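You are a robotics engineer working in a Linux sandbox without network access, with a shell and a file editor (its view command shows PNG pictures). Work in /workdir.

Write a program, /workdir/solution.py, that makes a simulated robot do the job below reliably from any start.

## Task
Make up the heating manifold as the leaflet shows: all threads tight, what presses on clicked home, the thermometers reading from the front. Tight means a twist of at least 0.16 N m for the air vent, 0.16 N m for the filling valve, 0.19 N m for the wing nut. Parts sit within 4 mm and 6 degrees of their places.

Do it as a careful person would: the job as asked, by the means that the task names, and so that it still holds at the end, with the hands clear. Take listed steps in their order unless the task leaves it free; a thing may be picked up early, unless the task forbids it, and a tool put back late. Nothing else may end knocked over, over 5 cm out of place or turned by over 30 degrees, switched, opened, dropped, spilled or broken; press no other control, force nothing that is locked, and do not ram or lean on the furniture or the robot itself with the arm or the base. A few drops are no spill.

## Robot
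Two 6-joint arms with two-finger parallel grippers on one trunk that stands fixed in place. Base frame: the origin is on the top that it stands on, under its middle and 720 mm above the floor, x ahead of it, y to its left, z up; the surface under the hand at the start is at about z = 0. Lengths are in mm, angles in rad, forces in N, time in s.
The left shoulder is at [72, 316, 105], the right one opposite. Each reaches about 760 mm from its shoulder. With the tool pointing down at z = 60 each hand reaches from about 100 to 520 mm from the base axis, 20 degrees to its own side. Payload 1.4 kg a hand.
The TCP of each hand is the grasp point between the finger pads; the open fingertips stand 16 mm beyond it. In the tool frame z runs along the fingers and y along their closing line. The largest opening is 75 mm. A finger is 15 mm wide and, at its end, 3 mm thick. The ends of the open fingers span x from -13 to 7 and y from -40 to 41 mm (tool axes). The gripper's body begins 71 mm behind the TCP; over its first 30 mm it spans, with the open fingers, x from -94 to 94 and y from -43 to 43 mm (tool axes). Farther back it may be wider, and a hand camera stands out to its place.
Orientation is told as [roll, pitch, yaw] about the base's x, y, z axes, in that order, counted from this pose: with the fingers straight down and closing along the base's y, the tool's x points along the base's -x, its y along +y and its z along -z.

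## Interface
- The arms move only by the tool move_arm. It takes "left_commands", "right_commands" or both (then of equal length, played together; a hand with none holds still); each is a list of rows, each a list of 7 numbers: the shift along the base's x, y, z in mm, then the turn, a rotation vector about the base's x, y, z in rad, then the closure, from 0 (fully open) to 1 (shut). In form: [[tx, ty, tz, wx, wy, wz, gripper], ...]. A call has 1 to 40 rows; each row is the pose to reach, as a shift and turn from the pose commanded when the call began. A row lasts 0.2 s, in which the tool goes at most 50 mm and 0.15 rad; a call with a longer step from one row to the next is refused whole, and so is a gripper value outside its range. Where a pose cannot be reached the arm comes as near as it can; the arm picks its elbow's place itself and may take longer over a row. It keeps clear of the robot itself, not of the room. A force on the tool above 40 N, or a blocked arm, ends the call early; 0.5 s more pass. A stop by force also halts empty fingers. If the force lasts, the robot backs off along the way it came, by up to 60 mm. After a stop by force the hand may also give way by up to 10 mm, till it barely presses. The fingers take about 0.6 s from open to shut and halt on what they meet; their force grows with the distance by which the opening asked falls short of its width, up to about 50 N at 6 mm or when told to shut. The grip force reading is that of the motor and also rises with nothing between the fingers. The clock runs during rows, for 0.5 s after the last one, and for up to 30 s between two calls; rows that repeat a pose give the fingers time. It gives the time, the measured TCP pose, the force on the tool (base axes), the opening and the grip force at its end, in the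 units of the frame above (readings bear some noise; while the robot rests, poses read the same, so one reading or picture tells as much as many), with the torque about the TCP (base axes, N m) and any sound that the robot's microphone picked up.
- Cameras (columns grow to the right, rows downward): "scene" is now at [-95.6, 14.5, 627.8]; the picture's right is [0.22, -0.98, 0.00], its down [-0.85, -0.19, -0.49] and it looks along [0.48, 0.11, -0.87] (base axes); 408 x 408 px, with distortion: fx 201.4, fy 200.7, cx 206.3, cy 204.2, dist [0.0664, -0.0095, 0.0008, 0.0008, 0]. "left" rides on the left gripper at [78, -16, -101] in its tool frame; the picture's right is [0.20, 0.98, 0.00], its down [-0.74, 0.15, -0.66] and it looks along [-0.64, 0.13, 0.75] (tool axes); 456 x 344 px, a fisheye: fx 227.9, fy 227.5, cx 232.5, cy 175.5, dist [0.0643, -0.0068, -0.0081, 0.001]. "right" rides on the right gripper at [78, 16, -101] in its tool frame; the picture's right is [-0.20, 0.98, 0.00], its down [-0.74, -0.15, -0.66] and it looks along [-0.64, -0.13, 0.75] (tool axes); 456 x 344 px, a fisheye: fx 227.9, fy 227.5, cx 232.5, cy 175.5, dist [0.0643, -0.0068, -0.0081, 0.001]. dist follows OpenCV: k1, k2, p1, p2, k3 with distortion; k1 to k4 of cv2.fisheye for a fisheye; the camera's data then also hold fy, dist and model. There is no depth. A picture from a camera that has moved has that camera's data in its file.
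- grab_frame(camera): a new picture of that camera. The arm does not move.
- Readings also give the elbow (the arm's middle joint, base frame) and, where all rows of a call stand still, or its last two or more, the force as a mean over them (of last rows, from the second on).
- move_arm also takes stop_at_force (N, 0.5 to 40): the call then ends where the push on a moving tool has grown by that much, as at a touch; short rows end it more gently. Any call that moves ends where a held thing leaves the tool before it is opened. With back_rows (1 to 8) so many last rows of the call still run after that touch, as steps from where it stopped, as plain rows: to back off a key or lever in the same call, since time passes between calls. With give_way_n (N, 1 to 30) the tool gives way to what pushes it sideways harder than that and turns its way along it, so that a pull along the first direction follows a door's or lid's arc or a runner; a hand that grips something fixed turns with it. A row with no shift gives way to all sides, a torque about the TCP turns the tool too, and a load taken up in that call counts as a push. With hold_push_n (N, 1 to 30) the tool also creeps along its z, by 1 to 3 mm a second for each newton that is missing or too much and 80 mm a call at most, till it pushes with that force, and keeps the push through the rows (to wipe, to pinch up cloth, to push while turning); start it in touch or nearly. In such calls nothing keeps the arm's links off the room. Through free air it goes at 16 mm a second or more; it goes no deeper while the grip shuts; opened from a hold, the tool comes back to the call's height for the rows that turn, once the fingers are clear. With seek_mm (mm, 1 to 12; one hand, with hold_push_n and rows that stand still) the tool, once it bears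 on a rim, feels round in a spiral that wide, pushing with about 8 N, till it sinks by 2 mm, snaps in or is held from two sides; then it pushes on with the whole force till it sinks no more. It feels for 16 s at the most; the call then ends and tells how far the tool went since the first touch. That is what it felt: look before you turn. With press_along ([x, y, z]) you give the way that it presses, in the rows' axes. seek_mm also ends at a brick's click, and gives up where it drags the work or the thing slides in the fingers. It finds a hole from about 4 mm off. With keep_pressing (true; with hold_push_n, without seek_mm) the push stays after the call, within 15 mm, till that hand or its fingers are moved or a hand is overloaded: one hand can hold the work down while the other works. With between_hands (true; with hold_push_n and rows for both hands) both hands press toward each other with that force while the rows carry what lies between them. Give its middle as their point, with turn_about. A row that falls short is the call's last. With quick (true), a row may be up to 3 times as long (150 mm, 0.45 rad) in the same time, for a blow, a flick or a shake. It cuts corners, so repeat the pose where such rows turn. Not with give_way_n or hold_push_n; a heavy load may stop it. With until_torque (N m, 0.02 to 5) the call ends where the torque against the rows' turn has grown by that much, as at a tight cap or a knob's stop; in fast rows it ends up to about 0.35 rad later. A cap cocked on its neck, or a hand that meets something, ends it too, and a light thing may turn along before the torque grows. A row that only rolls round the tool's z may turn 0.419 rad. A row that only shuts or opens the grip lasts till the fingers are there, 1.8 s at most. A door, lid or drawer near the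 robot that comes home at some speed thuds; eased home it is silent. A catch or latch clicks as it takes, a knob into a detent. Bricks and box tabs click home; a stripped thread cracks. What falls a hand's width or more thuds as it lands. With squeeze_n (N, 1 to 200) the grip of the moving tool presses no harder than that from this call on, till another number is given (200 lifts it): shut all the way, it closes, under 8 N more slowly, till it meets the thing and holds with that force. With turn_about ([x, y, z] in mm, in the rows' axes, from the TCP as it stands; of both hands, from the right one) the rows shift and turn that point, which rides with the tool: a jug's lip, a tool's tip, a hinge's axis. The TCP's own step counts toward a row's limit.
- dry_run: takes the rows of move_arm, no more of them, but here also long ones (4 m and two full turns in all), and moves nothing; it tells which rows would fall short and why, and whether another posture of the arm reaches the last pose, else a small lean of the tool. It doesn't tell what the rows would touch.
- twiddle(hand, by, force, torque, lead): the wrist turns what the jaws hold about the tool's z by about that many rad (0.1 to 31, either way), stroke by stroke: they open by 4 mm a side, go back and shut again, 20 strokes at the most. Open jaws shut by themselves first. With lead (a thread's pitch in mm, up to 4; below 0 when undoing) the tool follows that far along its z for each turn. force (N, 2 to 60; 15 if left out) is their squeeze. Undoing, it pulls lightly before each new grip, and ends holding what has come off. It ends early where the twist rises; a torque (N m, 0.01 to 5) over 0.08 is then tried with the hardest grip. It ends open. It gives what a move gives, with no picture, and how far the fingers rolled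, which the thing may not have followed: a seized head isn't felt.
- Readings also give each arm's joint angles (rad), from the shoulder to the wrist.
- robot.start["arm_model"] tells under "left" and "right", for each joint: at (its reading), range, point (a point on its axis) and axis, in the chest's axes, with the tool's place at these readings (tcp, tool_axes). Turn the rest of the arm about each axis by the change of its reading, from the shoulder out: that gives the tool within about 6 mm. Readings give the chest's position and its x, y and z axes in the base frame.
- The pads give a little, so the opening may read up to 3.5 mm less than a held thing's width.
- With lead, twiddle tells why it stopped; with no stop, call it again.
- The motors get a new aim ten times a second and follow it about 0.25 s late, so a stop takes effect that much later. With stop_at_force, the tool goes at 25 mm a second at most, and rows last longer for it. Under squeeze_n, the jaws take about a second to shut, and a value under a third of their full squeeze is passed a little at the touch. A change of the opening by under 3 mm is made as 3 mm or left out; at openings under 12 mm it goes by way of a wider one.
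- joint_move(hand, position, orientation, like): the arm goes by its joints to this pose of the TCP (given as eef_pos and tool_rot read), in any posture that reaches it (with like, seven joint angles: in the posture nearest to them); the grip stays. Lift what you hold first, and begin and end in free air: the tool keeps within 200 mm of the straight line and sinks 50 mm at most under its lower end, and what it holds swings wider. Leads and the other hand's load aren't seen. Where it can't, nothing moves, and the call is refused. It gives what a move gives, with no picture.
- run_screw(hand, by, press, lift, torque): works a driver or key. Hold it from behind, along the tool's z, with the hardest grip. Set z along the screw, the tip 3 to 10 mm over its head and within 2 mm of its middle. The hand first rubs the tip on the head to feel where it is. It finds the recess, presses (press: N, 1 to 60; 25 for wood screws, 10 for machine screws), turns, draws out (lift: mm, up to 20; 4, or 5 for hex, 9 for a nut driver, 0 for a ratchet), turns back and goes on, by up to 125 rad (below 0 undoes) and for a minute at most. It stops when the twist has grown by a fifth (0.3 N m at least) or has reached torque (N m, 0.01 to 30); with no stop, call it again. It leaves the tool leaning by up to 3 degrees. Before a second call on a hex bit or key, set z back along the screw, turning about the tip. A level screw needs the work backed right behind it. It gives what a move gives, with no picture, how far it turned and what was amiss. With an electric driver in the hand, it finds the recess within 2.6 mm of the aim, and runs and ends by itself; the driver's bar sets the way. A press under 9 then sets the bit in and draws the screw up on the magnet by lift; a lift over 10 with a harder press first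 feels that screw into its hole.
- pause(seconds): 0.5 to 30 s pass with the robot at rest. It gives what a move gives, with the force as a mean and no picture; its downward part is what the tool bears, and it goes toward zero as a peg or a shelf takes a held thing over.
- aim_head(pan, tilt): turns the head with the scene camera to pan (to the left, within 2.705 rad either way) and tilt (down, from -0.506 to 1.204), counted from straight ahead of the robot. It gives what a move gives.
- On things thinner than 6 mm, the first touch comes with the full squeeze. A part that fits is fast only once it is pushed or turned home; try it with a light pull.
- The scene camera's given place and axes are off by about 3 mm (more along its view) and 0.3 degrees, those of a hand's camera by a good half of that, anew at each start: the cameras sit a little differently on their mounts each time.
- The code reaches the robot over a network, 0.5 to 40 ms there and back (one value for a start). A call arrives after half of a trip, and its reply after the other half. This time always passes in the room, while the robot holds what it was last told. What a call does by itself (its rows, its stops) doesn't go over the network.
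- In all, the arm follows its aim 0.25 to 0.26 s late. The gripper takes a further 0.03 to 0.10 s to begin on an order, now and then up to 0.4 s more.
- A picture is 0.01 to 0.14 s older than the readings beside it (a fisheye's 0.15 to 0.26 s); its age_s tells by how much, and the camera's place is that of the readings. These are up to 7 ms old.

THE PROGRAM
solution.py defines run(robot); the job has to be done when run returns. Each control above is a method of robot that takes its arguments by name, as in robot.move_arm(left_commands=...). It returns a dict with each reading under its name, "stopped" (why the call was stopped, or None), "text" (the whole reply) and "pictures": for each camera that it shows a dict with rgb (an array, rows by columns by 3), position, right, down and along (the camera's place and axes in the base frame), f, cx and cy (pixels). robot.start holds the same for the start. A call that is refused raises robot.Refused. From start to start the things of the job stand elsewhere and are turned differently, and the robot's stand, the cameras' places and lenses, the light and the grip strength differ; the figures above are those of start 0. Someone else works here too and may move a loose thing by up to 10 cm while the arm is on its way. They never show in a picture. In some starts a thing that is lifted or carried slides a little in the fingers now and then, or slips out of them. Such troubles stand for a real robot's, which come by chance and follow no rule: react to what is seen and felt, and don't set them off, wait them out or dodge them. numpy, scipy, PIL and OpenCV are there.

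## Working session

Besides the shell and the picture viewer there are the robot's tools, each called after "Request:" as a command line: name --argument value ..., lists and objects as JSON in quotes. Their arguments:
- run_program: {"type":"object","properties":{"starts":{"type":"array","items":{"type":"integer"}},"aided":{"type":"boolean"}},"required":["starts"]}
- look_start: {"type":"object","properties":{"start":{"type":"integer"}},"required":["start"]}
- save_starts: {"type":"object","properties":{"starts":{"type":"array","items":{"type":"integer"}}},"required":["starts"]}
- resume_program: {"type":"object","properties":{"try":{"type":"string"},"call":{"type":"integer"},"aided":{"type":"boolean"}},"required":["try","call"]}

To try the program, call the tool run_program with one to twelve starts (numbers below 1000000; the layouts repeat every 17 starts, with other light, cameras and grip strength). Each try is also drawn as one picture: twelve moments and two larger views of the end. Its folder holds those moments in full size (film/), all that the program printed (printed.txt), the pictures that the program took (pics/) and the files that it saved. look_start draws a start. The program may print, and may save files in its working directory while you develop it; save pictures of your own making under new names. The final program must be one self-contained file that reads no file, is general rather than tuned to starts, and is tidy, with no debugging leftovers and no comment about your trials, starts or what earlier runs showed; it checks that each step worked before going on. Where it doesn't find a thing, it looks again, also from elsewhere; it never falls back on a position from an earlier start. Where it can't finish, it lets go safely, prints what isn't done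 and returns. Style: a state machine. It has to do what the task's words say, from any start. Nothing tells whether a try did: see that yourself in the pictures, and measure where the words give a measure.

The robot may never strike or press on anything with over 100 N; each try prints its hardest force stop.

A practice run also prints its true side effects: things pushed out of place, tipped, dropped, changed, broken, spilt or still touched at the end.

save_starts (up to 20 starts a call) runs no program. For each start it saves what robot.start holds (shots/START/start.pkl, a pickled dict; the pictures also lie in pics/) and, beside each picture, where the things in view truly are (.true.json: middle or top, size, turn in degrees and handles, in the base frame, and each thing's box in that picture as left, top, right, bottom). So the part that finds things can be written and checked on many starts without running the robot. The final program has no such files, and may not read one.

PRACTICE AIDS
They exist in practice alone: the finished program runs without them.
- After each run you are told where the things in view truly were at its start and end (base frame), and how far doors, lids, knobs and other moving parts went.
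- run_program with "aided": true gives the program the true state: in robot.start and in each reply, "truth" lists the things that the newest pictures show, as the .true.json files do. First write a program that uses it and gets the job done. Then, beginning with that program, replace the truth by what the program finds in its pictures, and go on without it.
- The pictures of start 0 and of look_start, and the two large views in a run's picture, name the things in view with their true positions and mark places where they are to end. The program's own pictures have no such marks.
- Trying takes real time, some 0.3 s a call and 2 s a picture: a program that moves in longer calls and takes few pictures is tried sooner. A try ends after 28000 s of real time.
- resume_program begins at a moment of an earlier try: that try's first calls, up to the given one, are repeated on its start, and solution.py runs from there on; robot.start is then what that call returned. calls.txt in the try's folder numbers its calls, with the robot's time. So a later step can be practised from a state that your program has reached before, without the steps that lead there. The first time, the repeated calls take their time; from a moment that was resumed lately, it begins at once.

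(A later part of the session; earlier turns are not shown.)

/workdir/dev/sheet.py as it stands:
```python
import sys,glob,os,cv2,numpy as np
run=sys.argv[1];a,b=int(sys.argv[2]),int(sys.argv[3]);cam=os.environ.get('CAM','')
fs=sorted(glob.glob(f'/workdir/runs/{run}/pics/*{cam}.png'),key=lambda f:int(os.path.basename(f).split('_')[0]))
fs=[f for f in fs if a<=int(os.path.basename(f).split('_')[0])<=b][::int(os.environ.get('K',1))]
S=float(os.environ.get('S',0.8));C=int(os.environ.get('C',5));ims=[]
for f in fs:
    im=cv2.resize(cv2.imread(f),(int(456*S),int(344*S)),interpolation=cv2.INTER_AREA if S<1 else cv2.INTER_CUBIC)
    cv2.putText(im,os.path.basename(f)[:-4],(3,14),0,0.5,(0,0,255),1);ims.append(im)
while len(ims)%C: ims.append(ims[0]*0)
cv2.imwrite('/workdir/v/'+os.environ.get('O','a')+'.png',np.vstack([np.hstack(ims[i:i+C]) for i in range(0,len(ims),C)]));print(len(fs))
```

```bash
cd /workdir && sed -n '/^class Room/,$p' src/g_room.py; sed -n '/^class Body/,/^class Sweep/p' src/g_room.py; cat dev/tk.py | head -40
```

```text
class Room:
    """The plate, the leaflet, the parts and the two arms, and how much room they leave.

    phantoms are parts that were thought to be seen but were not there on a closer look.
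    """

    def __init__(self, arms):
        self.arms, self.parts, self.phantoms = arms, [], []
        self.plate = self.leaflet = None

    def bodies(self, without=None):
        carried = [arm.load for arm in self.arms]
        return [body for body in [self.plate, self.leaflet] + self.parts
                if body is not None and body is not without and body not in carried]

    def gap(self, points, without=None, reach=45.0, bench=True):
        """Distance of points from the bench and what stands on it."""
        gap = np.minimum(points[:, 2], reach) if bench else np.full(len(points), reach)
        for body in self.bodies(without):
            radius = length(body.shape.high - body.shape.low) / 2 + reach
            centre = apply(body.pose, (body.shape.high + body.shape.low) / 2)
            near = np.nonzero(((points - centre) ** 2).sum(1) < radius ** 2)[0]
            if len(near):
                gap[near] = np.minimum(gap[near], body.shape.distance(apply(inverse(body.pose), points[near]), reach))
        return gap

    def robot_gap(self, arm, points, centres):
        """Distance of points (n, m, 3) from the head's post, the arm's own base and upper arm, and the other arm."""
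        shoulder, elbow = centres[:, None, 0], centres[:, None, 1]
        limbs = [(*HEAD_POST, 48), (shoulder, elbow, 32), (shoulder, shoulder + EZ, 54)]
        for other in self.arms:
            limbs.append((arm_base(other.hand) * (1, 1, 0), arm_base(other.hand) * (1, 1, 0.75), 60 if other is arm else 50))
            if other is not arm:
                T, chain = other.tool(PARKED, links=True)
                chain = [*chain[:4], T[:3, 3]]
                limbs += [(a, b, r) for a, b, r in zip(chain, chain[1:], (70, 55, 45, 125))]
        return np.min([segment_distance(points, a, b) - r for a, b, r in limbs], 0)

    def clearance(self, arm, q, opening, without=None, load=None, tips=0.0, most=19.0):
        """For each posture in q, the least gap between the arm, with its load (points, tool axes), and all else.

        tips is allowed in addition between the fingers and the bench top; gaps over most are not told apart.
        """
        if not len(q):
            return np.zeros(0)
        T, centres = arm.tool(q, links=True)
        balls = hand_balls(arm.hand, round(opening))
        if load is not None:
            balls = np.vstack([balls, np.c_[load, np.zeros(len(load))]])
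        points, radius = apply(T, balls[:, :3]), balls[:, 3]
        own = (self.robot_gap(arm, points, centres) - radius).min(1)
        if self.plate is not None:
            studs = apply(inverse(T) @ self.plate.pose, STUD_TIPS).reshape(-1, 3)
            gap = hand_shape(round(opening)).distance(studs, 65.0) - 4 - 5 * ramp(-studs[:, 2], 25, 45)
            own = np.minimum(own, gap.reshape(len(q), -1).min(1))
        t = np.array([0.3, 0.6, 1.0])[:, None]
        links = np.concatenate([centres[:, 1:2] + t * (centres[:, 2:3] - centres[:, 1:2]), centres[:, 3:]], 1)
        own = np.minimum(own, (segment_distance(links, *HEAD_POST) - (85, 85, 85, 85, 95)).min(1))
        points, radius = np.concatenate([points, links], 1), np.r_[radius, 36, 36, 36, 36, 32]
        gap = self.gap(points.reshape(-1, 3), without, most + 36).reshape(len(q), -1)
        gap = np.where((gap == points[..., 2]) & (radius == 0), gap + tips, gap)
        return np.minimum(own, (gap - radius).min(1))

    def on_bench(self, p):
        """Which points lie where a loose part could be, within the arms' reach and before the leaflet."""
        flat = p[:, :2]
        reach = np.min([np.linalg.norm(flat - arm_base(hand)[:2], axis=1) for hand in SIDE], 0)
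        ok = (reach < 730) & (reach > 60) & (flat[:, 0] > 40) & (np.abs(flat[:, 1]) < 720)
        if self.leaflet is not None:
            local = apply(inverse(self.leaflet.pose), p)
            ok &= (local[:, 0] < 0) | (np.abs(local[:, 1]) > 211)
        return ok & (np.linalg.norm(flat, axis=1) > 60)

    def from_bars(self, p):
        """How far points lie outside the patch of bench that the two bars cover in the end."""
        local = apply(inverse(self.plate.pose), p)[..., :2] - (0, 9)
        return np.linalg.norm(np.maximum(np.abs(local) - (76, 191), 0), axis=-1)

    def floor(self, p):
        return PLATE_TOP * (self.plate.shape.distance(apply(inverse(self.plate.pose), p * (1, 1, 0))[None])[0] < 0.5)

    def afloat(self, part):
        """How far a part seems to float over, or sink into, what it rests on."""
        return abs(part.middle[2] - apply(part.rest, part.kind.middle)[2] - self.floor(part.middle))

    def loose(self, kind=None):
        return [part for part in self.parts if part.place is None and kind in (None, part.kind.proper)]

    def mounted(self):
        return [part for part in self.bodies() if part.place is not None]

    def doubted(self, part):
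        return any(other.kind is part.kind and length(other.middle - part.middle) < 30 for other in self.phantoms)

    def add(self, found):
        """Takes in newly seen parts; of two that claim the same room, the more convincing one stays.

        Little credit goes to what may be a piece of an arm's foot, or of a steel tool at the back of the bench.
        """
        for part in found:
            at_foot = part.kind.weight < 1 and min(length((part.middle - arm_base(hand))[:2]) for hand in SIDE) < 98
            part.merit *= 0.4 if at_foot or self.doubted(part) else 1
            part.merit *= 1 if part.kind.round else 1 - 0.7 * ramp(part.middle[0], 698, 715)
            rivals = [other for other in self.parts if other.overlaps(part) or part.overlaps(other)]
            twin = next((other for other in rivals if other.kind is part.kind and other.rest is part.rest), part)
            part.views = twin.views
            if part.merit > 0.6 and part.kind.size.max() < 120 and all(view is not part.picture for view, _ in part.views):
                part.views.append((part.picture, apply(part.fit.pose, part.kind.middle)))
            if all(other.place is None and other.merit < part.merit for other in rivals):
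                self.parts = [other for other in self.parts if other not in rivals] + [part]

    def keep_best(self):
        """Forgets unconvincing parts of each kind of which too many were seen."""
        ranked = sorted(self.parts, key=lambda part: (part.place is None, -part.merit))
        self.parts = [part for kind in KINDS.values() for rank, part in enumerate(p for p in ranked if p.kind in kind.forms)
                      if rank < kind.count or part.merit > 0.4]
class Body:
    """A thing on the bench. A part has a kind, and a place once it sits on the manifold.

    picture and fit tell how it was first seen, failures lists the hands and tool poses that didn't get hold of it,
    stays are the poses in which it has been set down, and surprises counts how often it lay otherwise than thought.
    upset says that it was lost and found again, so that it may have fallen over.
    """

    def __init__(self, shape, T, kind=None, merit=0.0):
        self.shape, self.pose, self.kind, self.merit = shape, T, kind, merit
        self.place = self.picture = self.fit = None
        self.views, self.failures, self.stays, self.surprises, self.upset = [], [], [], 0, False

    @property
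    def middle(self):
        return apply(self.pose, self.kind.middle)

    @property
    def rest(self):
        return min(self.kind.rests, key=lambda rest: abs(math.acos(rest[2, 2]) - angle_between(self.pose[:3, 2], EZ)))

    def overlaps(self, other):
        points = apply(inverse(self.pose) @ other.pose, other.kind.skin[0])
        return (self.shape.distance(points, 5.0) < 3).mean() > 0.22 or length(self.middle - other.middle) < 18

    def settled(self, eye, floor=0.0):
        """Its pose, levelled and slid along the line of sight from eye till it rests at the height floor."""
        axis = 0 if self.rest is self.kind.rests[0] else 2
        rest, ray = shift(z=floor) @ self.rest, self.middle - eye
        middle = apply(rest, self.kind.middle)
        yaw = heading(self.pose[:3, axis]) - heading(rest[:3, axis])
        return shift(*(eye + ray * (middle[2] - eye[2]) / ray[2])) @ spin(EZ, yaw) @ shift(*-middle) @ rest


class Place:
    """Where a part of this kind goes, in this step of the leaflet: on the plate, or on the bar that has the place base.

    turn is the way round that the part is put, seen its seat as last seen, in the frame of an arm's readings, and
    sight the level direction in which the camera then looked at it. turned is how far the part has been screwed on.
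    """

    def __init__(self, step, name, base, x, y, z, label=None):
        self.step, self.kind, self.base, self.local, self.label = step, KINDS[name], base, shift(x, y, z), label or name
        self.part, self.turn, self.seen, self.sight = None, np.eye(4), None, EX
        self.fast, self.done, self.tries, self.turned = False, False, 0, 0.0

    @property
    def threaded(self):
        return self.part is not None and self.turned > 2

    def pose(self, plate):
        if self.base is None:
            return plate.pose @ self.local
        return (self.base.part.pose if self.base.done else self.base.pose(plate)) @ self.local


def leaflet_places():
    """The places of all parts, in the leaflet's order."""
    red, blue = Place(3, 'red bar', None, BAR_X, 0, BAR_Z), Place(3, 'blue bar', None, -BAR_X, 0, BAR_Z)
    places = [Place(2, 'control unit', None, UNIT_X, 0, PLATE_TOP), red, blue]
    for step, name, z in ((4, 'clamp', CLAMP_Z), (5, 'wing nut', CLAMP_Z + CLAMP_TOP)):
        places += [Place(step, name, None, 0, -side * STUD_Y, z, f'{hand} {name}') for hand, side in SIDE.items()]
    for step, name, bar in ((6, 'flow meter', red), (7, 'actuator', blue)):
        places += [Place(step, name, bar, 0, y, BAR_TOP, f'{name} {k + 1}') for k, y in enumerate(CIRCUITS)]
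    ends = ((8, 'red thermometer', red, 1), (8, 'blue thermometer', blue, 1), (9, 'filling valve', blue, -1), (9, 'air vent', red, -1))
    return places + [Place(step, name, bar, 0, side * END_Y, BLOCK_TOP) for step, name, bar, side in ends]


def in_camera(picture, bodies):
    return [(body.shape, inverse(picture.pose) @ body.pose) for body in bodies]


def segment_distance(p, a, b):
    t = np.clip(((p - a) * (b - a)).sum(-1) / ((b - a) ** 2).sum(-1), 0, 1)
    return np.linalg.norm(p - a - t[..., None] * (b - a), axis=-1)


class Sweep:
import sys,glob,pickle,time,json,os
sys.path.insert(0,'/workdir/dev')
from vw import sheet,up
import numpy as np
np.set_printoptions(precision=3,suppress=True,linewidth=220)
def log(*a): pass
for _f in sorted(glob.glob('/workdir/src/*.py')): exec(compile(open(_f).read(),_f,'exec'))
def overlay(pic,items,s=3,crop=None,flip=True,others=(),ground=WOOD,allv=False):
    im=up(pic.rgb.astype(np.uint8),s).copy();UV=[]
    for sh,T in items:
        oth=[x for x in items if x[0] is not sh or x[1] is not T]+list(others)
        if allv:
            point,along,fa,fb,solid=sh.edges();sg=point-inverse(T)[:3,3];idx=np.nonzero((fa*sg).sum(1)*(fb*sg).sum(1)<0)[0]
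            p=apply(T,point[idx]);d,_=first_hit([(sh,T)]+oth,unit(p));idx=idx[d>np.linalg.norm(p,axis=1)-1.5]
        else: idx=outline(pic,sh,T,oth,ground)[0]
        uv=pic.pixels(apply(T,sh.edges()[0][idx]));UV.append(uv)
        for u,v in (uv+0.5)*s-0.5: cv2.circle(im,(int(round(u)),int(round(v))),1 if s>2 else 0,(0,255,0),-1)
    if crop is not None:
        if np.isscalar(crop):
            c=pic.pixels(apply(items[0][1],items[0][0].corners.mean(0)));crop=(c[0]-crop,c[1]-crop,c[0]+crop,c[1]+crop)
        x0,y0,x1,y1=[int(v) for v in crop];P=400
        im=cv2.copyMakeBorder(im,P*s,P*s,P*s,P*s,cv2.BORDER_CONSTANT)[(y0+P)*s:(y1+P)*s,(x0+P)*s:(x1+P)*s].copy()
    return im[::-1,::-1] if flip and pic.fisheye else im
def bundle(make,P,free,views,iters=3,span=2.5,spacing=2.0,verbose=True,ground=WOOD,pstd=3.0):
    """views: list of dict(pic,T,prior,others,anchor)"""
    P=dict(P);P0=dict(P)
    for it in range(iters):
        cache={}
        def get(arg):
            if arg not in cache:
                mk=(lambda Q:make(Q)) if arg is None else (lambda Q:make(Q,*arg))
                sh=Shape(mk(P),spacing);E=sh.edges();D=[]
                for k in free:
                    Q=dict(P);Q[k]+=1e-5;e=Shape(mk(Q),spacing).edges()[0]
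                    if len(e)!=len(E[0]): Q[k]-=2e-5;e=Shape(mk(Q),spacing).edges()[0];D.append((E[0]-e)/1e-5 if len(e)==len(E[0]) else 0*E[0])
                    else: D.append((e-E[0])/1e-5)
                cache[arg]=sh,E,np.array(D)
            return cache[arg]
        n=len(free);H=np.eye(n)/pstd**2;g=np.array([P0[k]-P[k] for k in free])/pstd**2;res=[]
        for v in views:
```

```bash
cd /workdir && S=0.7 C=6 python3 dev/sheet.py 024_start113 346 640
```

```text
53
```

View /workdir/v/a.png

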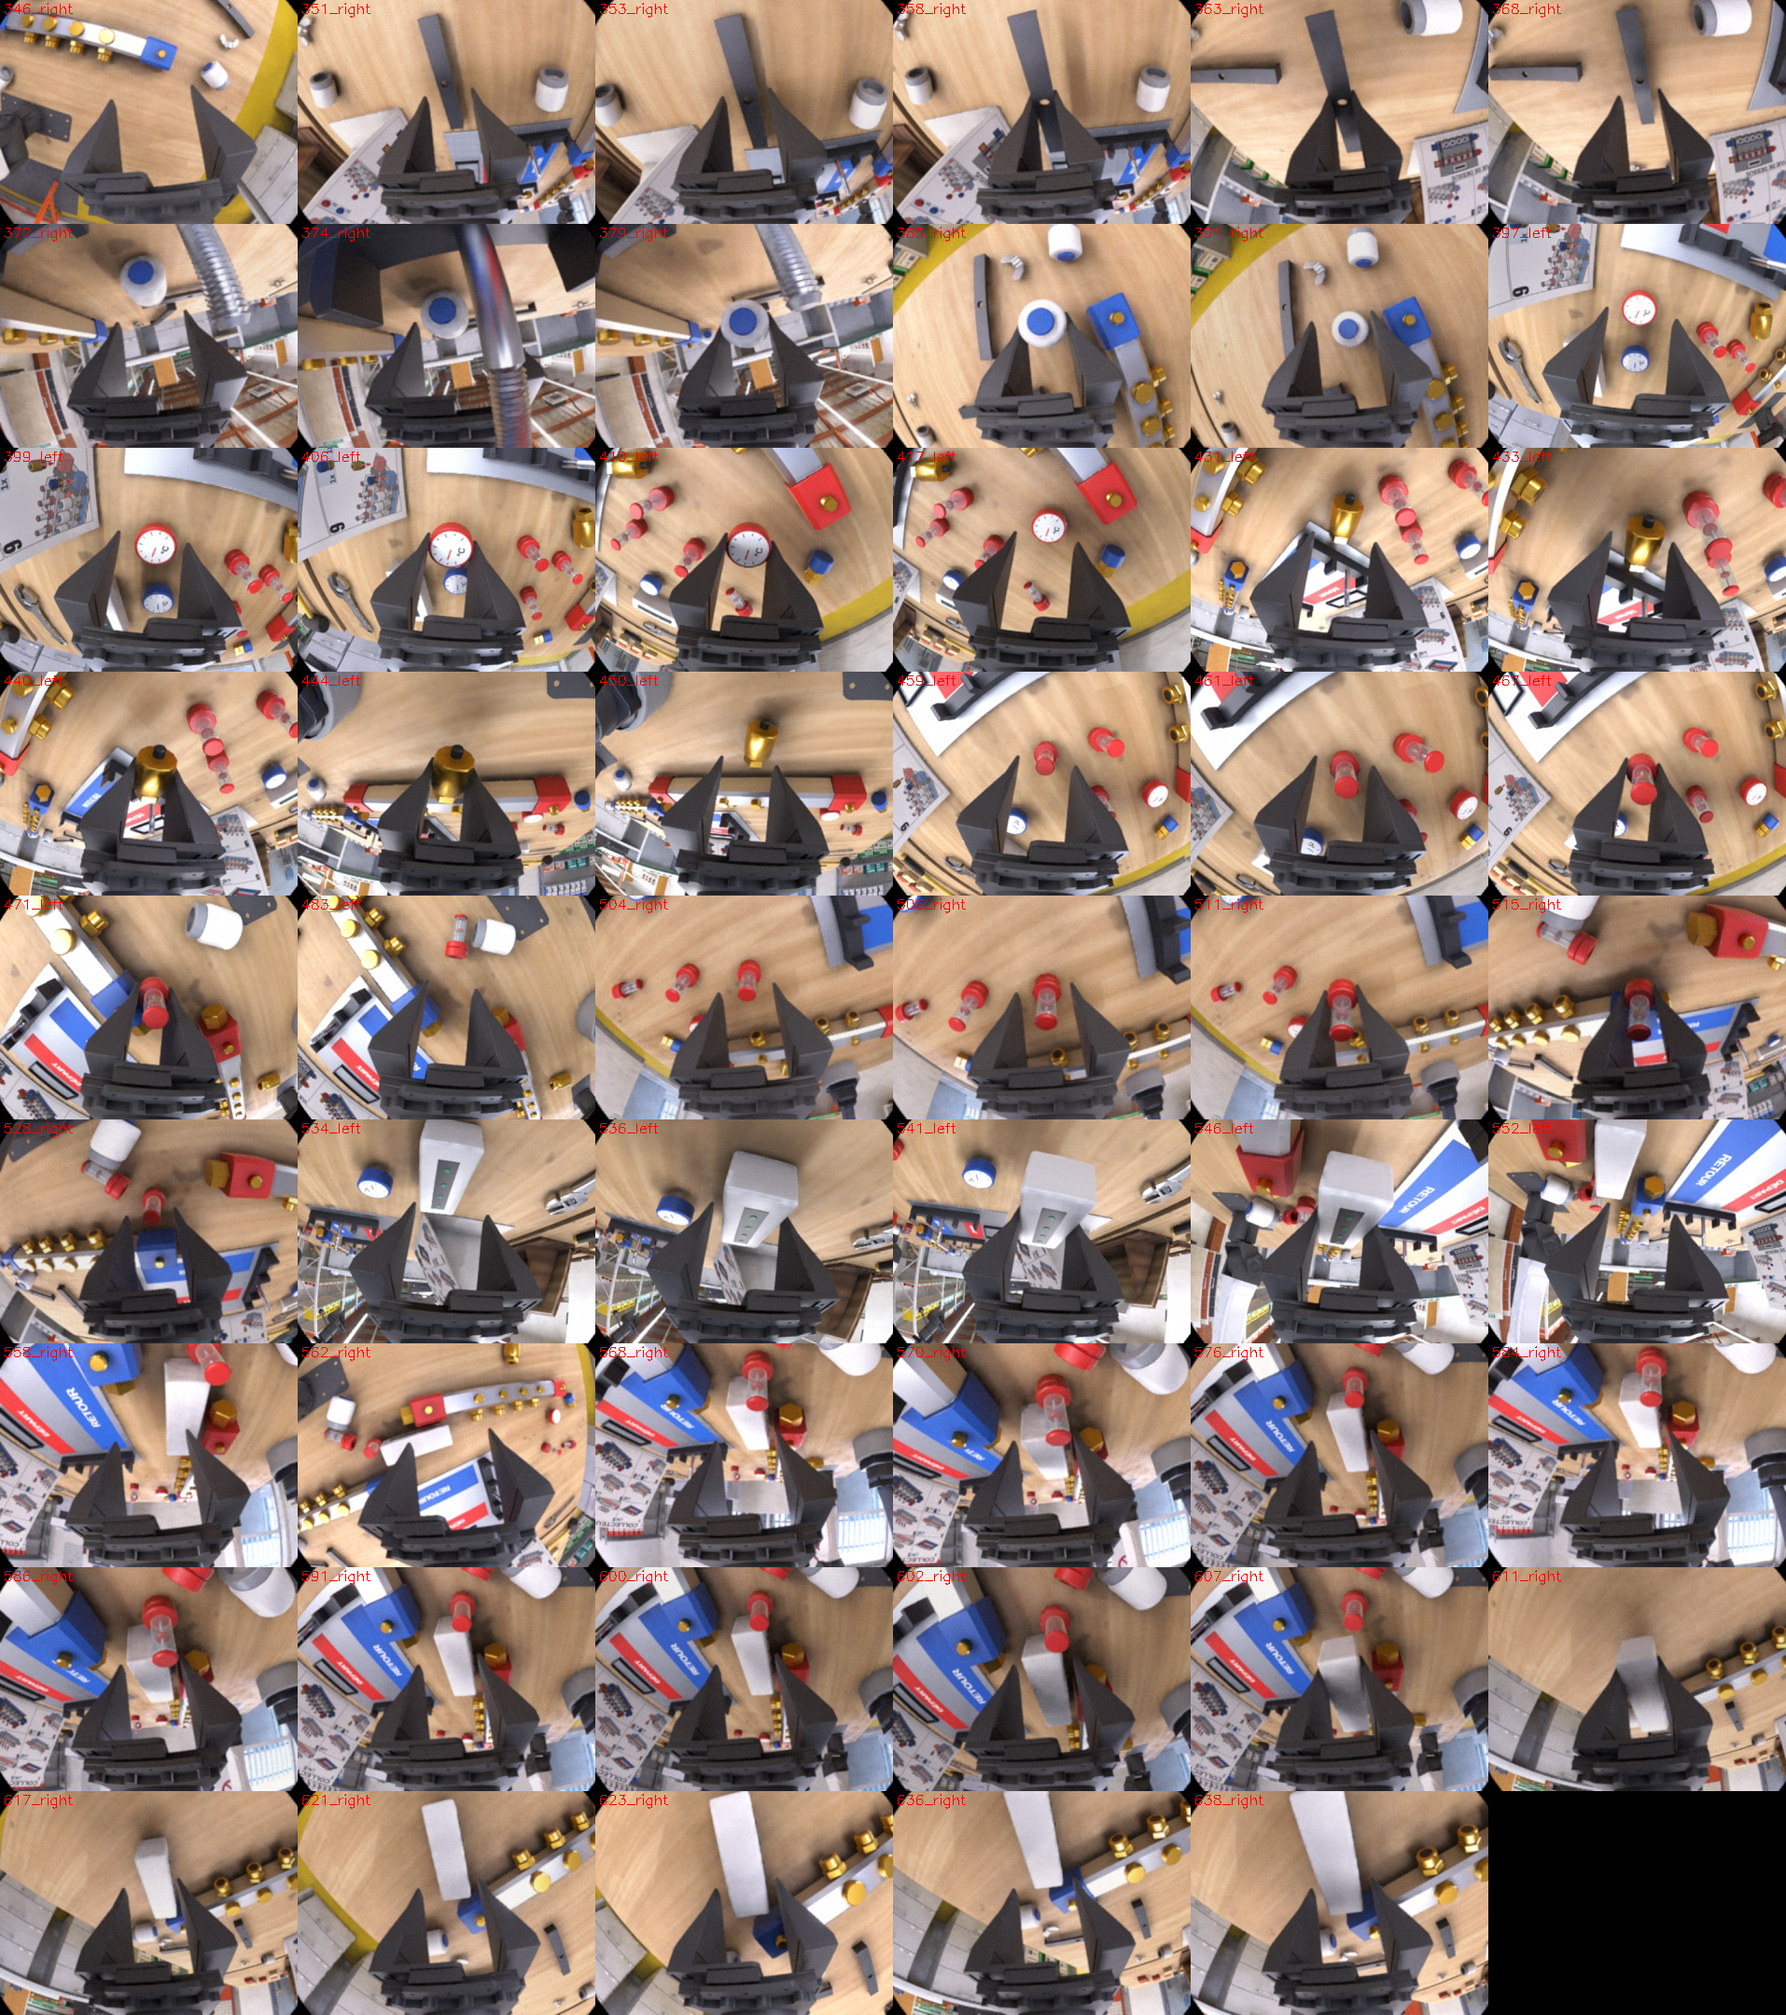

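```bash
cd /workdir && sed -n '/^class Kind/,$p' src/c_parts.py; sed -n '/^def unit_solids/,/^def /p' src/c_parts.py
```

```text
class Kind:
    """One sort of part: its shape, how it can lie, where it can be held, and how it is joined.

    keys are points with a telling colour, patches its red and blue pieces. holds are (point, azimuth of the closing
    line, width, depth); the azimuth is None where the part is round. turns is the number of ways round that it may sit.
    heights are how far over its seat it rests on the rim, and how far at most once it has entered. leans are the tilts
    of its axis in which it can lie, the steady one first, and topple is the tilt, in steps of GRASP_STEP, from which it
    just rights itself when it is stood up. margin is the least gap between the fingers and what stands out beside a
    hold, and beyond how much too far from the camera the held part is apt to be seen. askew lists the turns about the
    upright and the rolls with which a long part can still be taken. forms are this kind and its fallen ones.
    """

    def __init__(self, name, count, solids, keys, holds, joint, turns, heights, leans=(), topple=0.0, weight=0.6,
                 margin=0.0, beyond=0.0, askew=((0,), (-0.45, -0.3, -0.15, 0.15, 0.3, 0.45))):
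        self.name, self.count, self.keys, self.joint, (self.entry, self.lodged) = name, count, keys, joint, heights
        self.shape, self.weight, self.beyond = Shape(solids, 1.5 if leans else 2.5), weight, beyond
        self.size, self.proper, self.forms = self.shape.high - self.shape.low, self, [self]
        self.middle = np.array([0, 0, self.size[2] / 2])
        self.skin = self.shape.skin(260)
        self.patches = [self.shape.skin(80, list(run)) for colour, run in
                        itertools.groupby(range(len(solids)), lambda k: solids[k].colour) if colour in (RED, BLUE)]
        self.round = holds[0][1] is None
        self.turns = np.array([spin(EZ, 2 * pi * k / turns) for k in range(turns)])
        self.alike, self.dial = self.round and turns > 1, self.round and turns == 1
        self.mix_ups = [np.eye(4)] if self.round or turns == 2 else [np.eye(4), spin(EZ, pi)] if turns == 1 else self.turns[:12:2]
        self.rests = [np.eye(4)] + [self.turned_over(spin(EY, lean)) for lean in leans]
        self.leaning_costs = 4 * (np.arange(math.ceil(topple) + 1) / max(topple, 1)) ** 1.5
        self.hull = spread_out(np.vstack([self.shape.corners[::3], self.skin[0]]), 150, 7)
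        self._list_grasps(holds, margin, *askew)

    def turned_over(self, turn):
        """The pose in which it touches the bench when it is turned about its middle."""
        T = turn @ shift(*-self.middle)
        return shift(z=-apply(T, self.shape.corners)[:, 2].min()) @ T

    def _list_grasps(self, holds, margin, skews, rolls):
        """Tool poses in the part's frame. Those that differ only by a turn of a round part share a family.

        A loose grasp takes a lying part from any side, or a long one askew; it is only good for fetching a far part.
        A long part then turns to the fingers, so that it is held as in the grasp that gripped tells.
        first is the first grasp of each family, steeper the family that is one step nearer to the part's axis.
        """
        def clear(G, width):
            return self.shape.distance(apply(G, hand_balls('right', width + 5 + 2 * margin)[:, :3])).min() > margin

        lies = len(self.rests) > 1
        rows, steps, around, skin = [], 18 if lies else 8, np.arange(24) * pi / 12, self.shape.skin(2000)[0]
        for (point, azimuth, width, depth), k in itertools.product(holds, range(-steps, steps + 1)):
            family = len(rows)
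            for a in around if azimuth is None else (azimuth, azimuth + pi):
                G = grasp(point, a, k * GRASP_STEP, depth)
                if self.round or clear(G, width):
                    rows.append((G, width, family if self.alike else len(rows), False))
        point, azimuth, _, depth = holds[0]
        if lies:
            point, depth, azimuths, rolls = apply(self.rests[-1], self.middle), 6, around, (0, -0.15, 0.15)
        else:
            azimuths = () if self.round else np.add.outer((azimuth, azimuth + pi), skews).ravel()
        for a, tilt, roll in itertools.product(azimuths, 0.855 * np.sin(np.linspace(-1.4, 1.4, 15)), rolls):
            G = inverse(self.rests[-1]) @ grasp(point, a, tilt, depth, roll)
            p = apply(inverse(G), skin)
            width = 2 * math.ceil(np.abs(p[(np.abs(p[:, 0]) < (30 if lies else 7)) & (p[:, 2] < FINGERTIP + 2), 1]).max() - 0.3)
            lift = max(0.0, 1 - apply(self.rests[-1] @ G, hand_balls('right', width + 16)[:8, :3])[:, 2].min())
            if width < OPEN - 14 and lift < 4 and (lies or clear(G, width)):
                rows.append((inverse(self.rests[-1]) @ shift(z=lift) @ self.rests[-1] @ G, width, len(rows), True))
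        self.grasps, self.widths, family, self.loose = (np.array(column) for column in zip(*rows))
        _, self.first, self.family = np.unique(family, return_index=True, return_inverse=True)
        self.steeper, self.gripped = np.arange(len(self.first)), np.arange(len(rows))
        firm = np.nonzero(~self.loose[self.first])[0]
        axes = self.grasps[self.first[firm], :3, :3]

        def nearest(turns):
            return firm[np.linalg.norm(turns[:, None] - axes, axis=(2, 3)).argmin(1)]

        if lies:
            self.steeper[firm] = nearest(axes @ [rotation(EY * -np.sign(round(R[2, 0], 6)) * GRASP_STEP) for R in axes])
        else:
            self.gripped[self.loose] = self.first[nearest(self.grasps[self.loose, :3, :3])]

    def levelled(self, T):
        """The same pose, but for a turn about the part's own axis that can't be seen."""
        if abs(T[2, 2]) > 0.7 or not (self.round or T[2, 0] > 0):
            return T
        return T @ spin(EZ, math.atan2(-T[2, 1], -T[2, 0]) if self.round else pi)


class Fallen(Kind):
    """A part of the proper kind that has fallen over by this turn, so that it can't be fitted. z is up as it lies.

    It is set right by tipping it about a level axis, in one or more goes. The first of the angles is that in which it
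    then comes to rest, the outcome; it may be let go at any of them. tips are its poses then, as seen from the outcome.
    """

    def __init__(self, proper, how, solids, turn, keys, holds, turns, axis, angles):
        corners = Shape(moved(solids, turn)).corners
        T = shift(*-(corners.min(0) + corners.max(0) * (1, 1, 0)) * (0.5, 0.5, 1)) @ turn
        super().__init__(f'{proper.name} {how}', proper.count, moved(solids, T), keys, holds, 'lay', turns, (0, 0),
                         weight=proper.weight)
        self.proper, self.forms = proper, proper.forms
        self.forms.append(self)
        self.outcome, self.tips = self.turned_over(spin(axis, angles[0])), []
        for angle in angles:
            T = self.turned_over(spin(axis, angle))
            pivot = self.shape.corners[np.argmin(apply(T, self.shape.corners)[:, 2])]
            self.tips.append(inverse(self.outcome) @ shift(*apply(self.outcome - T, pivot)[:2]) @ T)


SIDE = {'right': 1, 'left': -1}
OPEN = 75.0
FINGERTIP, GRASP_STEP = 15.0, pi / 24
FINGER = ((14.2, -3.2, 7.1, -0.3, 2.7), (7.5, -11.8, 6.7, 0.0, 4.0), (-11.1, -28.6, 6.7, 0.9, 6.3),
          (-44.2, -56.1, 7.2, 2.4, 17.8), (-68.0, -85.0, 10.0, 3.0, 23.0))
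TOOL_DOWN = np.diag([-1.0, 1.0, -1.0])
CAMERA = np.array([86.0, 17.0, -110.0])


def finger_rings(opening, s):
    """Cross-sections of a finger; FINGER lists height, back, front, inner face and thickness of each."""
    return np.array([[(back, s * (opening / 2 + inner + t * thick), z), (front, s * (opening / 2 + inner + u * thick), z)][k]
                     for z, back, front, inner, thick in FINGER
                     for k, t, u in ((0, 0, 0), (1, 0, 0), (1, 0, 1), (0, 0.8, 0))]).reshape(-1, 4, 3)


@functools.lru_cache(None)
def hand_shape(opening):
    solids = [box(-94, 16, -46, 46, -95, -68, HAND, edges=False), barrel(30, -170, -95, HAND, x=-44, edges=False)]
    for s in (-1, 1):
        rings = finger_rings(opening, s)
        solids += [Solid(rings[k], rings[k + 1], HAND, edges=k < 3) for k in range(len(rings) - 1)]
    return Shape(solids)


@functools.lru_cache(None)
def hand_balls(hand, opening):
    """Balls (x, y, z, radius in the tool's frame) that stand for the hand in tests of clearance."""
    balls = []
    for s in (-1, 1):
        rings = finger_rings(opening, s)
        for level in (0, 1, 1.4, 1.8, 2.2, 2.6, 3, 3.5, 4):
            k = min(int(level), 3)
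            a, b, c, d = rings[k] + (level - k) * (rings[k + 1] - rings[k])
            across = np.linspace(0, 1, 2 if level < 1 else 3 if level < 2 else 4)[:, None]
            balls += [(*p, 0) for p in [*(a + across * (b - a)), *(d + across * (c - d))] + [(a + d) / 2] * (level > 2)]
    balls += [(x, y, -81, r) for x, r in ((-91, 18), (-42, 12), (-2, 12)) for y in (r - 44, 0, 44 - r)]
    balls += [(-44, 0, z, 32) for z in (-115, -150)]
    lens = CAMERA * (1, SIDE[hand], 1)
    balls += [(*lens, 19)] + [(*(lens + t * ((-14, 0, -125) - lens)), 9) for t in (0.35, 0.65)]
    return np.array(balls)


def bar_kind(name, colour, spigot):
    return Kind(name, 1, bar_solids(colour, spigot), [((0, y, 21), colour) for y in (-157, 157)],
                [((0, 0, 27.5), pi / 2, 36, 8)], 'lay', 1, (18, 4.8), weight=6.8, margin=3.5)


def thermometer_kind(name, colour):
    return Kind(name, 1, thermometer_solids(colour), [((0, 0, 26), WHITE)], [((0, 0, 19), None, 40, 8)],
                'press', 1, (10.8, 9.2))


KINDS = {kind.name: kind for kind in (
    bar_kind('red bar', RED, 7.5), bar_kind('blue bar', BLUE, 11.7),
    Kind('control unit', 1, unit_solids(), [((0, 0, 33), DARK)], [((0, 0, 22), pi / 2, 44, 10)],
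         'press', 2, (6.3, 4.7), weight=2.2),
    Kind('clamp', 2, clamp_solids(), [((0, 0, 17), GREY)], [((0, 0, 15), 0, 20, 8)], 'lay', 2, (23.4, 6),
         askew=((-0.75, -0.5, -0.25, 0.25, 0.5, 0.75), (-0.1, 0, 0.1))),
    Kind('actuator', 4, ACTUATOR, [((0, 0, 27), WHITE)], [((0, 0, 28), None, 40, 9)], 'press', 24, (10, 5.8), [1.58], 3),
    thermometer_kind('red thermometer', RED), thermometer_kind('blue thermometer', BLUE),
    Kind('air vent', 1, VENT, [((0, 0, 30), BRASS)], [((0, 0, 31), None, 33, 9)],
         'screw', 24, (9.7, 5.6), [1.58], 1.5, beyond=1.1),
    Kind('filling valve', 1, VALVE, [((0, 0, 33), BLUE)], [((0, 0, 32), None, 30, 8)],
         'screw', 24, (9.9, 5.7), [pi / 2], 2, beyond=1.6),
    Kind('flow meter', 4, METER, [((0, 0, 9), RED)], [((0, 0, 12.5), None, 28, 7)],
         'press', 24, (9.3, 4.7), [1.71], 2, beyond=0.8),
    Kind('wing nut', 2, nut_solids(), [((0, 0, 8), CHROME)], [((0, 0, 16.8), 0, 44, 5), ((0, 0, 8.5), pi / 2, 18, 5)],
         'screw', 24, (17.6, 12), [2.0, pi / 2], 4))}


def add_fallen_forms():
    """Lists the ways in which a dropped part may come to lie, other than those in which it is found at first."""
    over, on_side, on_edge = spin(EY, pi), spin(EX, pi / 2), spin(EY, pi / 2)
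    clamp, solids = KINDS['clamp'], open_clamp_solids()
    Fallen(clamp, 'on its back', solids, over, [((0, 0, 6), GREY)], [((x, 0, 5), 0, 20, 4) for x in (-60, 60)],
           2, EY, (pi, 2.3, 2.15, 2.0, 1.9))
    Fallen(clamp, 'on its side', solids, on_side, [((0, -5.5, 20), GREY)], [((0, -5.5, 15), 0, 6, 7)],
           1, EX, (pi / 2, 0.6))
    control, solids = KINDS['control unit'], unit_solids()
    for how, turn, height, width, turns in (('on its back', over, 33, 44, 2), ('on its side', on_edge, 44, 33, 1)):
        holds = [((0, y, height - 12), pi / 2, width, 10) for y in (-35, 35)]
        Fallen(control, how, solids, turn, [((0, 0, height), WHITE)], holds, turns, EX, (pi / 2, 1.45))
    Fallen(control, 'on end', solids, on_side, [((0, 0, 110), WHITE)], [((0, 0, 90), pi / 2, 44, 10)],
           1, EX, (-pi / 2, -1.2, -0.8))
    for name, colour in (('red thermometer', RED), ('blue thermometer', BLUE)):
        gauge, solids = KINDS[name], open_thermometer_solids(colour, STEEL)
        Fallen(gauge, 'on its face', open_thermometer_solids(colour, colour), over,
               [((x, 0, 15), colour) for x in (-16, 16)], [((0, 0, 10), None, 40, 6)], 24, EY, (pi / 2, 1.43, 1.3))
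        Fallen(gauge, 'on edge', solids, on_edge, [((5, 0, 40), colour)], [((5, 0, 21), 0, 40, 8)],
               1, EY, (-pi / 2, -1.43, -1.3))
        Fallen(gauge, 'leaning', solids, spin(EY, 1.01), [((-8, 0, 37.6), colour)], [((3, 0, 21), 0, 40, 8)],
               1, EY, (-1.01, -0.8))
    Fallen(KINDS['actuator'], 'upside down', ACTUATOR[:-1] + [barrel(10.5, 46.1, 49, ANY)], over,
           [((0, 0, 22), WHITE)], [((0, 0, 24), None, 40, 9)], 24, EY, (pi / 2, 1.3, 1.05))
    Fallen(KINDS['filling valve'], 'upside down', VALVE, over, [((0, 0, 33), BRASS)], [((0, 0, 13), None, 30, 7)],
           24, EY, (pi / 2, 1.3, 1.05))


add_fallen_forms()
def unit_solids():
    wall, top = (np.insert(chamfered(22 - e, 55 - e, 2), 2, z, 1) for e, z in ((0, 31.6), (1.1, 32.7)))
    return [prism(wall[:, :2], 2, 0, 31.6, WHITE), Solid(wall, top, WHITE), box(-8, 8, -40, 40, 32.7, 33, DARK)]


def clamp_solids():
```

```bash
cd /workdir && sed -n '/^class Planner/,$p' src/h_plan.py
```

```text
class Planner:
    """Chooses grasps, places to set a part down on the way, and paths."""

    def __init__(self, room):
        self.room, self.barred = room, []
        self.random = np.random.default_rng(1)
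        self.views = self.random.uniform([-1.5, -0.6, 0.6, 0.0, 0.8, -1.9], [1.7, 1.1, 2.3, 1.45, 2.34, 1.9], (24000, 6))

    def route(self, arm, goal, opening, beyond=()):
        """A clear path to the posture goal, or None. The robot's guard has to pass it, and the postures beyond it."""
        start, load = arm.q, load_points(arm)
        ends = self.room.clearance(arm, np.array([start, goal]), opening, load=load)
        if ends[1] < 0 or leeway(goal) < 0.02:
            return None
        swing = np.array([550, 550, 450, 300, 250, 130]) + (0 if load is None else np.abs(load).max())
        marks = np.array([0 * CAMERA, CAMERA])

        def clear(a, b, most, slope):
            """Near either end the gap may be small; it has to grow with the level distance from there."""
            q = np.linspace(a, b, int(np.abs(b - a) @ swing / 22) + 3)
            spots = apply(arm.tool(np.r_[[start, goal], q]), marks)[..., :2]
            away = np.linalg.norm(spots[2:, None] - spots[:2], axis=3).max(2)
            need = np.minimum((np.minimum(ends, 3 + most / 4) - 2 + slope * away).min(1), most)
            return all((self.room.clearance(arm, q[k::4], opening, load=load, most=most + 1) > need[k::4]).all()
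                       for k in (2, 0, 1, 3))

        def lifted(q, height, upright):
            return column(arm, arm.tool(q), [height])[0] if upright else arm.raised(q, [height])[0]

        def trials(count):
            yield []
            for level, upright in itertools.product((110, 150, 200, 260), (False, True)):
                up = [lifted(q, max(20.0, level - arm.tool(q)[2, 3]), upright) for q in (start, goal)]
                yield from ([up[1]], [up[0]], up)
            for k in range(count):
                up = [lifted(q, self.random.uniform(20, 160), k % 2) for q in (start, goal)]
                via = (up[0] + up[1]) / 2 + self.random.normal(0, 1, 6) * (0.35, 0.2, 0.3, 0.3, 0.3, 0.5)
                yield [up[0], via, up[1]]

        refusals = 0
        for most, slope, count in ((30, 0.3, 8), (16, 0.2, 40), (8, 0.06, 40)):
            for vias in trials(count):
                path = [start, *(np.clip(q, LOWEST + 0.05, HIGHEST - 0.05) for q in vias), goal]
                if all(clear(a, b, most, slope) for a, b in zip(path, path[1:])):
                    if arm.would_pass(path[1:] + list(beyond)):
                        return path[1:]
                    refusals += 1
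                    if refusals > 6:
                        return None
        return None

    def room_cost(self, arm, T, opening, part, width, present):
        """How tight it is for the hand to come down to T, close to this width on the part and go up again.

        It is infinite where the hand would touch anything; present says whether the part is in the open fingers' way.
        """
        q = arm.raised(arm.joints(T), (0, 15, 30, HOVER))
        if any(other is arm and np.abs(posture - q[0]).max() < 0.2 for other, posture in self.barred):
            return np.inf
        gap = self.room.clearance(arm, q, opening, None if present else part, tips=6.0).min()
        if gap < 1 or leeway(q).min() < 0.02 or self.room.clearance(arm, q[:2], width, part, tips=6.0).min() < 0.5:
            return np.inf
        return 3 * ramp(-gap, -7, -1) ** 2 + 12 * (present and self.guarded(arm, q[0], opening))

    def guarded(self, arm, q, opening):
        """Whether the hand is so near to the robot itself in this posture that its guard would object."""
        (T, centres), balls = arm.tool(q[None], links=True), hand_balls(arm.hand, round(opening))
        gap = (self.room.robot_gap(arm, apply(T, balls[:, :3]), centres) - balls[:, 3]).min()
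        return gap < 55 and not arm.would_reach(arm.raised(q, [-4])[0], opening)

    def best_tool(self, arm, tools, cost, part, width, spares, present=False, most=10):
        """Of these tool poses, each with a cost so far, the one that is best with the room it finds.

        Gives its whole cost, its number and the best opening; that is width and one of the spares, the first if it can.
        """
        best = np.inf, None, None
        for k in np.argsort(cost)[:most]:
            for rank, opening in enumerate(np.minimum(width + np.array(spares), OPEN)):
                if cost[k] + 0.4 * rank < best[0]:
                    total = cost[k] + 0.4 * rank + self.room_cost(arm, tools[k], opening, part, width, present)
                    best = (total, k, opening) if total < best[0] else best
        return best

    def placing(self, arm, part, targets, grip, width, final, most=24):
        """Of the poses in which the part may be set down with this grasp, the number of the best and its cost."""
        tools = targets @ grip
        cost = mount_cost(arm, part.kind, tools) if final else posture_cost(arm, tools) + 8 * tools[:, 2, 1] ** 2
        cost, k, _ = self.best_tool(arm, tools, cost, part, width, [12], most=most)
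        return k, cost

    def margins(self, part, poses):
        """How much room there is to spare around the part in each of these poses on the bench."""
        room = self.room
        hull = apply(poses, part.kind.hull[:16 + int(part.kind.size.max() / 7)])
        hull[..., 2] = np.minimum(hull[..., 2], 14)
        gaps = [room.gap(hull.reshape(-1, 3), part, 50.0, bench=False).reshape(hull.shape[:2]), room.from_bars(hull) - 30,
                BENCH_HALF - np.abs(hull[..., 1] - room.plate.pose[1, 3]), hull[..., 0] - 20]
        gaps += [np.linalg.norm(hull[..., :2] - foot[:2], axis=2) - 105 for foot in (*map(arm_base, SIDE), 0 * EX)]
        return np.min(gaps, (0, 2), initial=50)

    def stations(self, part, rests):
        """Free places on the bench for the part in each of these ways to rest, with a cost for each."""
        kind, room, bulky = part.kind, self.room, part.kind.size.max() > 300
        spots = np.array([(x, y, 0.0) for x in range(130, 531, 25) for y in range(-675, 676, 25)])
        reach = np.min([np.linalg.norm(spots[:, :2] - arm_base(hand)[:2], axis=1) for hand in SIDE], 0)
        gap = np.minimum(room.gap(spots + 20 * EZ, part, 110.0, bench=False), room.from_bars(spots) - 25)
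        gap -= kind.size[:2].min() / 2
        keep = (reach > (150 if bulky else 190)) & (reach < 440) & (gap > (7 if bulky else 22)) & room.on_bench(spots)
        spots, poses, costs = spots[keep][np.argsort(-gap[keep])], [], []
        for rest in rests:
            chosen = []
            for yaw in [0] if kind.alike and rest is kind.rests[0] else np.arange(0, 2 * pi, pi / (12 if bulky else 6)):
                T = np.array([shift(*spot) @ spin(EZ, yaw) @ rest for spot in spots]).reshape(-1, 4, 4)
                gap, first = self.margins(part, T), len(chosen)
                for k in np.argsort(-gap, kind='stable'):
                    if gap[k] > 7 and all(length((T[k] - other)[:2, 3]) > 45 for other, _ in chosen[first:]):
                        chosen.append((T[k], 1.5 * ramp(-gap[k], -50, -14) ** 2 + 3 * ramp(-gap[k], -14, -7)))
            poses.append(np.array([T for T, _ in chosen]).reshape(-1, 4, 4))
            costs += [cost + length((T - part.pose)[:2, 3]) / 600
                      + 3.0 * sum(length((T - stay)[:3, 2:] * (40, 1)) < 30 for stay in part.stays) for T, cost in chosen]
        return poses, np.array(costs)

    def visit_costs(self, kind, poses, families=slice(None)):
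        """For each arm, pose (all resting alike) and family of grasps: the cost, were nothing in the way."""
        costs = np.full((len(self.room.arms), len(poses), kind.family.max() + 1), np.inf, np.float32)
        base = bench_cost(kind, poses[0])
        usable = np.nonzero((base < np.inf) & np.isin(kind.family, np.arange(costs.shape[2])[families]))[0]
        for a, arm in enumerate(self.room.arms):
            for some in batches(usable, 1 + 20000 // len(poses)):
                cost = posture_cost(arm, poses[:, None] @ kind.grasps[some]) + base[some]
                for k, family in enumerate(kind.family[some]):
                    costs[a, :, family] = np.minimum(costs[a, :, family], cost[:, k])
        return costs

    def rule_out(self, part, visits):
        """Makes the costs of those loose grasps infinite for which the part's neighbours leave no room."""
        kind = part.kind
        widths = (kind.widths * kind.loose)[kind.first]
        for (arm, costs), width in itertools.product(zip(self.room.arms, visits), np.unique(widths)[1:]):
            some = np.nonzero((widths == width) & (costs < np.inf))[0]
            q = arm.joints(part.pose @ kind.grasps[kind.first[some]])
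            costs[some[self.room.clearance(arm, q, min(width + 14, OPEN), part, tips=6.0, most=2) < 1]] = np.inf

    @staticmethod
    def cheapest_way(kind, poses, visits, tolls, mounts, least):
        """The cost and the steps (arm, place, family) from place 0 to the goal (place -1), with least to two stops.

        A part may be stood up leaning a little, that is with the tool placed as for a steeper family.
        """
        steeper = [kind.family[kind.gripped[kind.first]]]
        for _ in kind.leaning_costs[1:]:
            steeper.append(kind.steeper[steeper[-1]])
        steeper, lying = np.array(steeper), poses[:, 2, 2] < 0.7
        extra = np.where(np.outer(lying, kind.leaning_costs), np.inf, kind.leaning_costs)
        drops, values = visits[..., steeper[0]], []
        onward = [mounts[:, steeper[0]] + np.float32(3 * REGRASP_COST * kind.loose[kind.first])]
        for families, cost in zip(steeper[1:], np.float32(extra.T[1:])):
            drops = np.minimum(drops, visits[..., families] + cost[:, None])
        for _ in range(2):
            values.append(np.float32((visits + onward[-1][:, None]).min((0, 2)) + tolls))
            onward.append((drops + values[-1][:, None]).min(1))
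        totals = [(visits[:, 0] + cost).min() if stops >= least else np.inf for stops, cost in enumerate(onward)]
        steps, place = [], 0
        for stops in range(int(np.argmin(totals)), -1, -1):
            a, family = np.unravel_index(np.argmin(visits[:, place] + onward[stops]), mounts.shape)
            steps.append((a, place, family))
            place = int(np.argmin(drops[a, :, family] + values[stops - 1])) if stops else -1
            lean = np.argmin(visits[a, place, steeper[:, family]] + extra[place]) if stops else 0
            steps.append((a, place, steeper[lean, family]))
        return min(totals), steps

    def plan(self, part, goal, least=0):
        """The next move that takes a part toward its goal, with at least so many stops, or tips a fallen one."""
        kind = part.kind
        if kind is kind.proper:
            return self.first_move(part, goal @ kind.turns, least)
        (poses,), costs = self.stations(part, [kind.outcome])
        poses = poses[np.argsort(costs)[:max(40, len(costs) // 2)], None]
        for tip in kind.tips * (len(poses) > 0):
            goals = (poses @ tip @ kind.turns).reshape(-1, 4, 4)
            move = self.first_move(part, goals, 0)
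            if move is not None:
                move.stops = goals if move.stops is None else move.stops
                return move
        return None

    def first_move(self, part, goals, least):
        """The first move on the part's cheapest way to one of the goals, or None.

        The way is first sought as if nothing stood about; then the room at each of its steps is checked.
        The longer the search goes on, the more it favours the steps that it has checked.
        """
        kind, arms = part.kind, self.room.arms
        poses, tolls, loose = part.pose[None], np.array([np.inf]), kind.loose[kind.first]
        mounts = np.full((len(arms), len(loose)), np.inf, np.float32)
        mounts[:, ~loose] = [mount_cost(arm, kind, goals[:, None] @ kind.grasps[kind.first[~loose]]).min(0) for arm in arms]
        visits, checked, widened = self.visit_costs(kind, poses), {}, False
        for attempt in range(700):
            doubt = np.full(visits.shape, 0.25 + attempt / 100, np.float32)
            for step in checked:
                if step[1] >= 0:
                    doubt[step] = 0
            total, steps = self.cheapest_way(kind, poses, visits + doubt, tolls, mounts, least)
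            if total > REGRASP_COST + 2 and not widened:
                stations, costs = self.stations(part, kind.rests)
                self.rule_out(part, visits[:, 0])
                start = np.where(loose, visits[:, 0].min(0), 0)
                useful = start <= min(np.sort(start[loose])[:60].max(initial=0), 99)
                visits = np.concatenate([visits] + [self.visit_costs(kind, T, useful) for T in stations if len(T)], 1)
                poses, tolls, widened = np.concatenate([poses] + stations), np.r_[tolls, costs + REGRASP_COST], True
                continue
            if total == np.inf:
                break
            unchecked = [step for step in steps if step not in checked]
            if not unchecked:
                (a, _, _), (_, place, family) = steps[:2]
                number, opening = checked[steps[0]]
                stops = poses[place] @ kind.grasps[kind.family == family] @ inverse(kind.grasps[kind.gripped[number]])
                return Move(arms[a], part, number, opening, None if place < 0 else stops, total)
            a, place, family = step = unchecked[0]
            members, width = np.nonzero(kind.family == family)[0], kind.widths[kind.first[family]]
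            if place < 0:
                checked[step], mounts[a, family] = self.placing(arms[a], part, goals, kind.grasps[members[0]], width,
                                                                kind is kind.proper)
                continue
            tools = poses[place] @ kind.grasps[members]
            cost = posture_cost(arms[a], tools) + bench_cost(kind, poses[place], members)
            if place == 0:
                cost = cost + view_cost(tools) + failure_cost(part, arms[a], tools)
            part.pose = poses[place]
            visits[a, place, family], k, opening = self.best_tool(arms[a], tools, cost, part, width, [22, 14], True)
            part.pose = poses[0]
            checked[step] = None if k is None else (members[k], opening)
        return None

    def viewpoints(self, arm, picture, points):
        """Postures in free air, and for each how well its camera would see each of the points (0 to 1)."""
        T = arm.tool(self.views)
        camera = T @ arm.mount
        keep = (T[:, 2, 3] > 135) & (T[:, 2, 2] < -0.55) & (camera[:, 2, 3] > 190) & (camera[:, 2, 3] < 330)
        sweep, sight = Sweep(picture, []), []
        sweep.open = cv2.erode(sweep.open.astype(np.uint8), np.ones((11, 11), np.uint8), borderValue=0) > 0
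        for some in batches(camera[keep], 200):
            p = apply(inverse(some), points).astype(np.float32)
            distance = np.linalg.norm(p, axis=2)
            steep = (some[:, 2, 3, None] - points[:, 2]) / distance
            sight.append(np.float32(sweep.shows(picture.pixels(p)) * ramp(-distance, -440, -310) * ramp(steep, 0.45, 0.65)))
        return self.views[keep], np.concatenate(sight)
```

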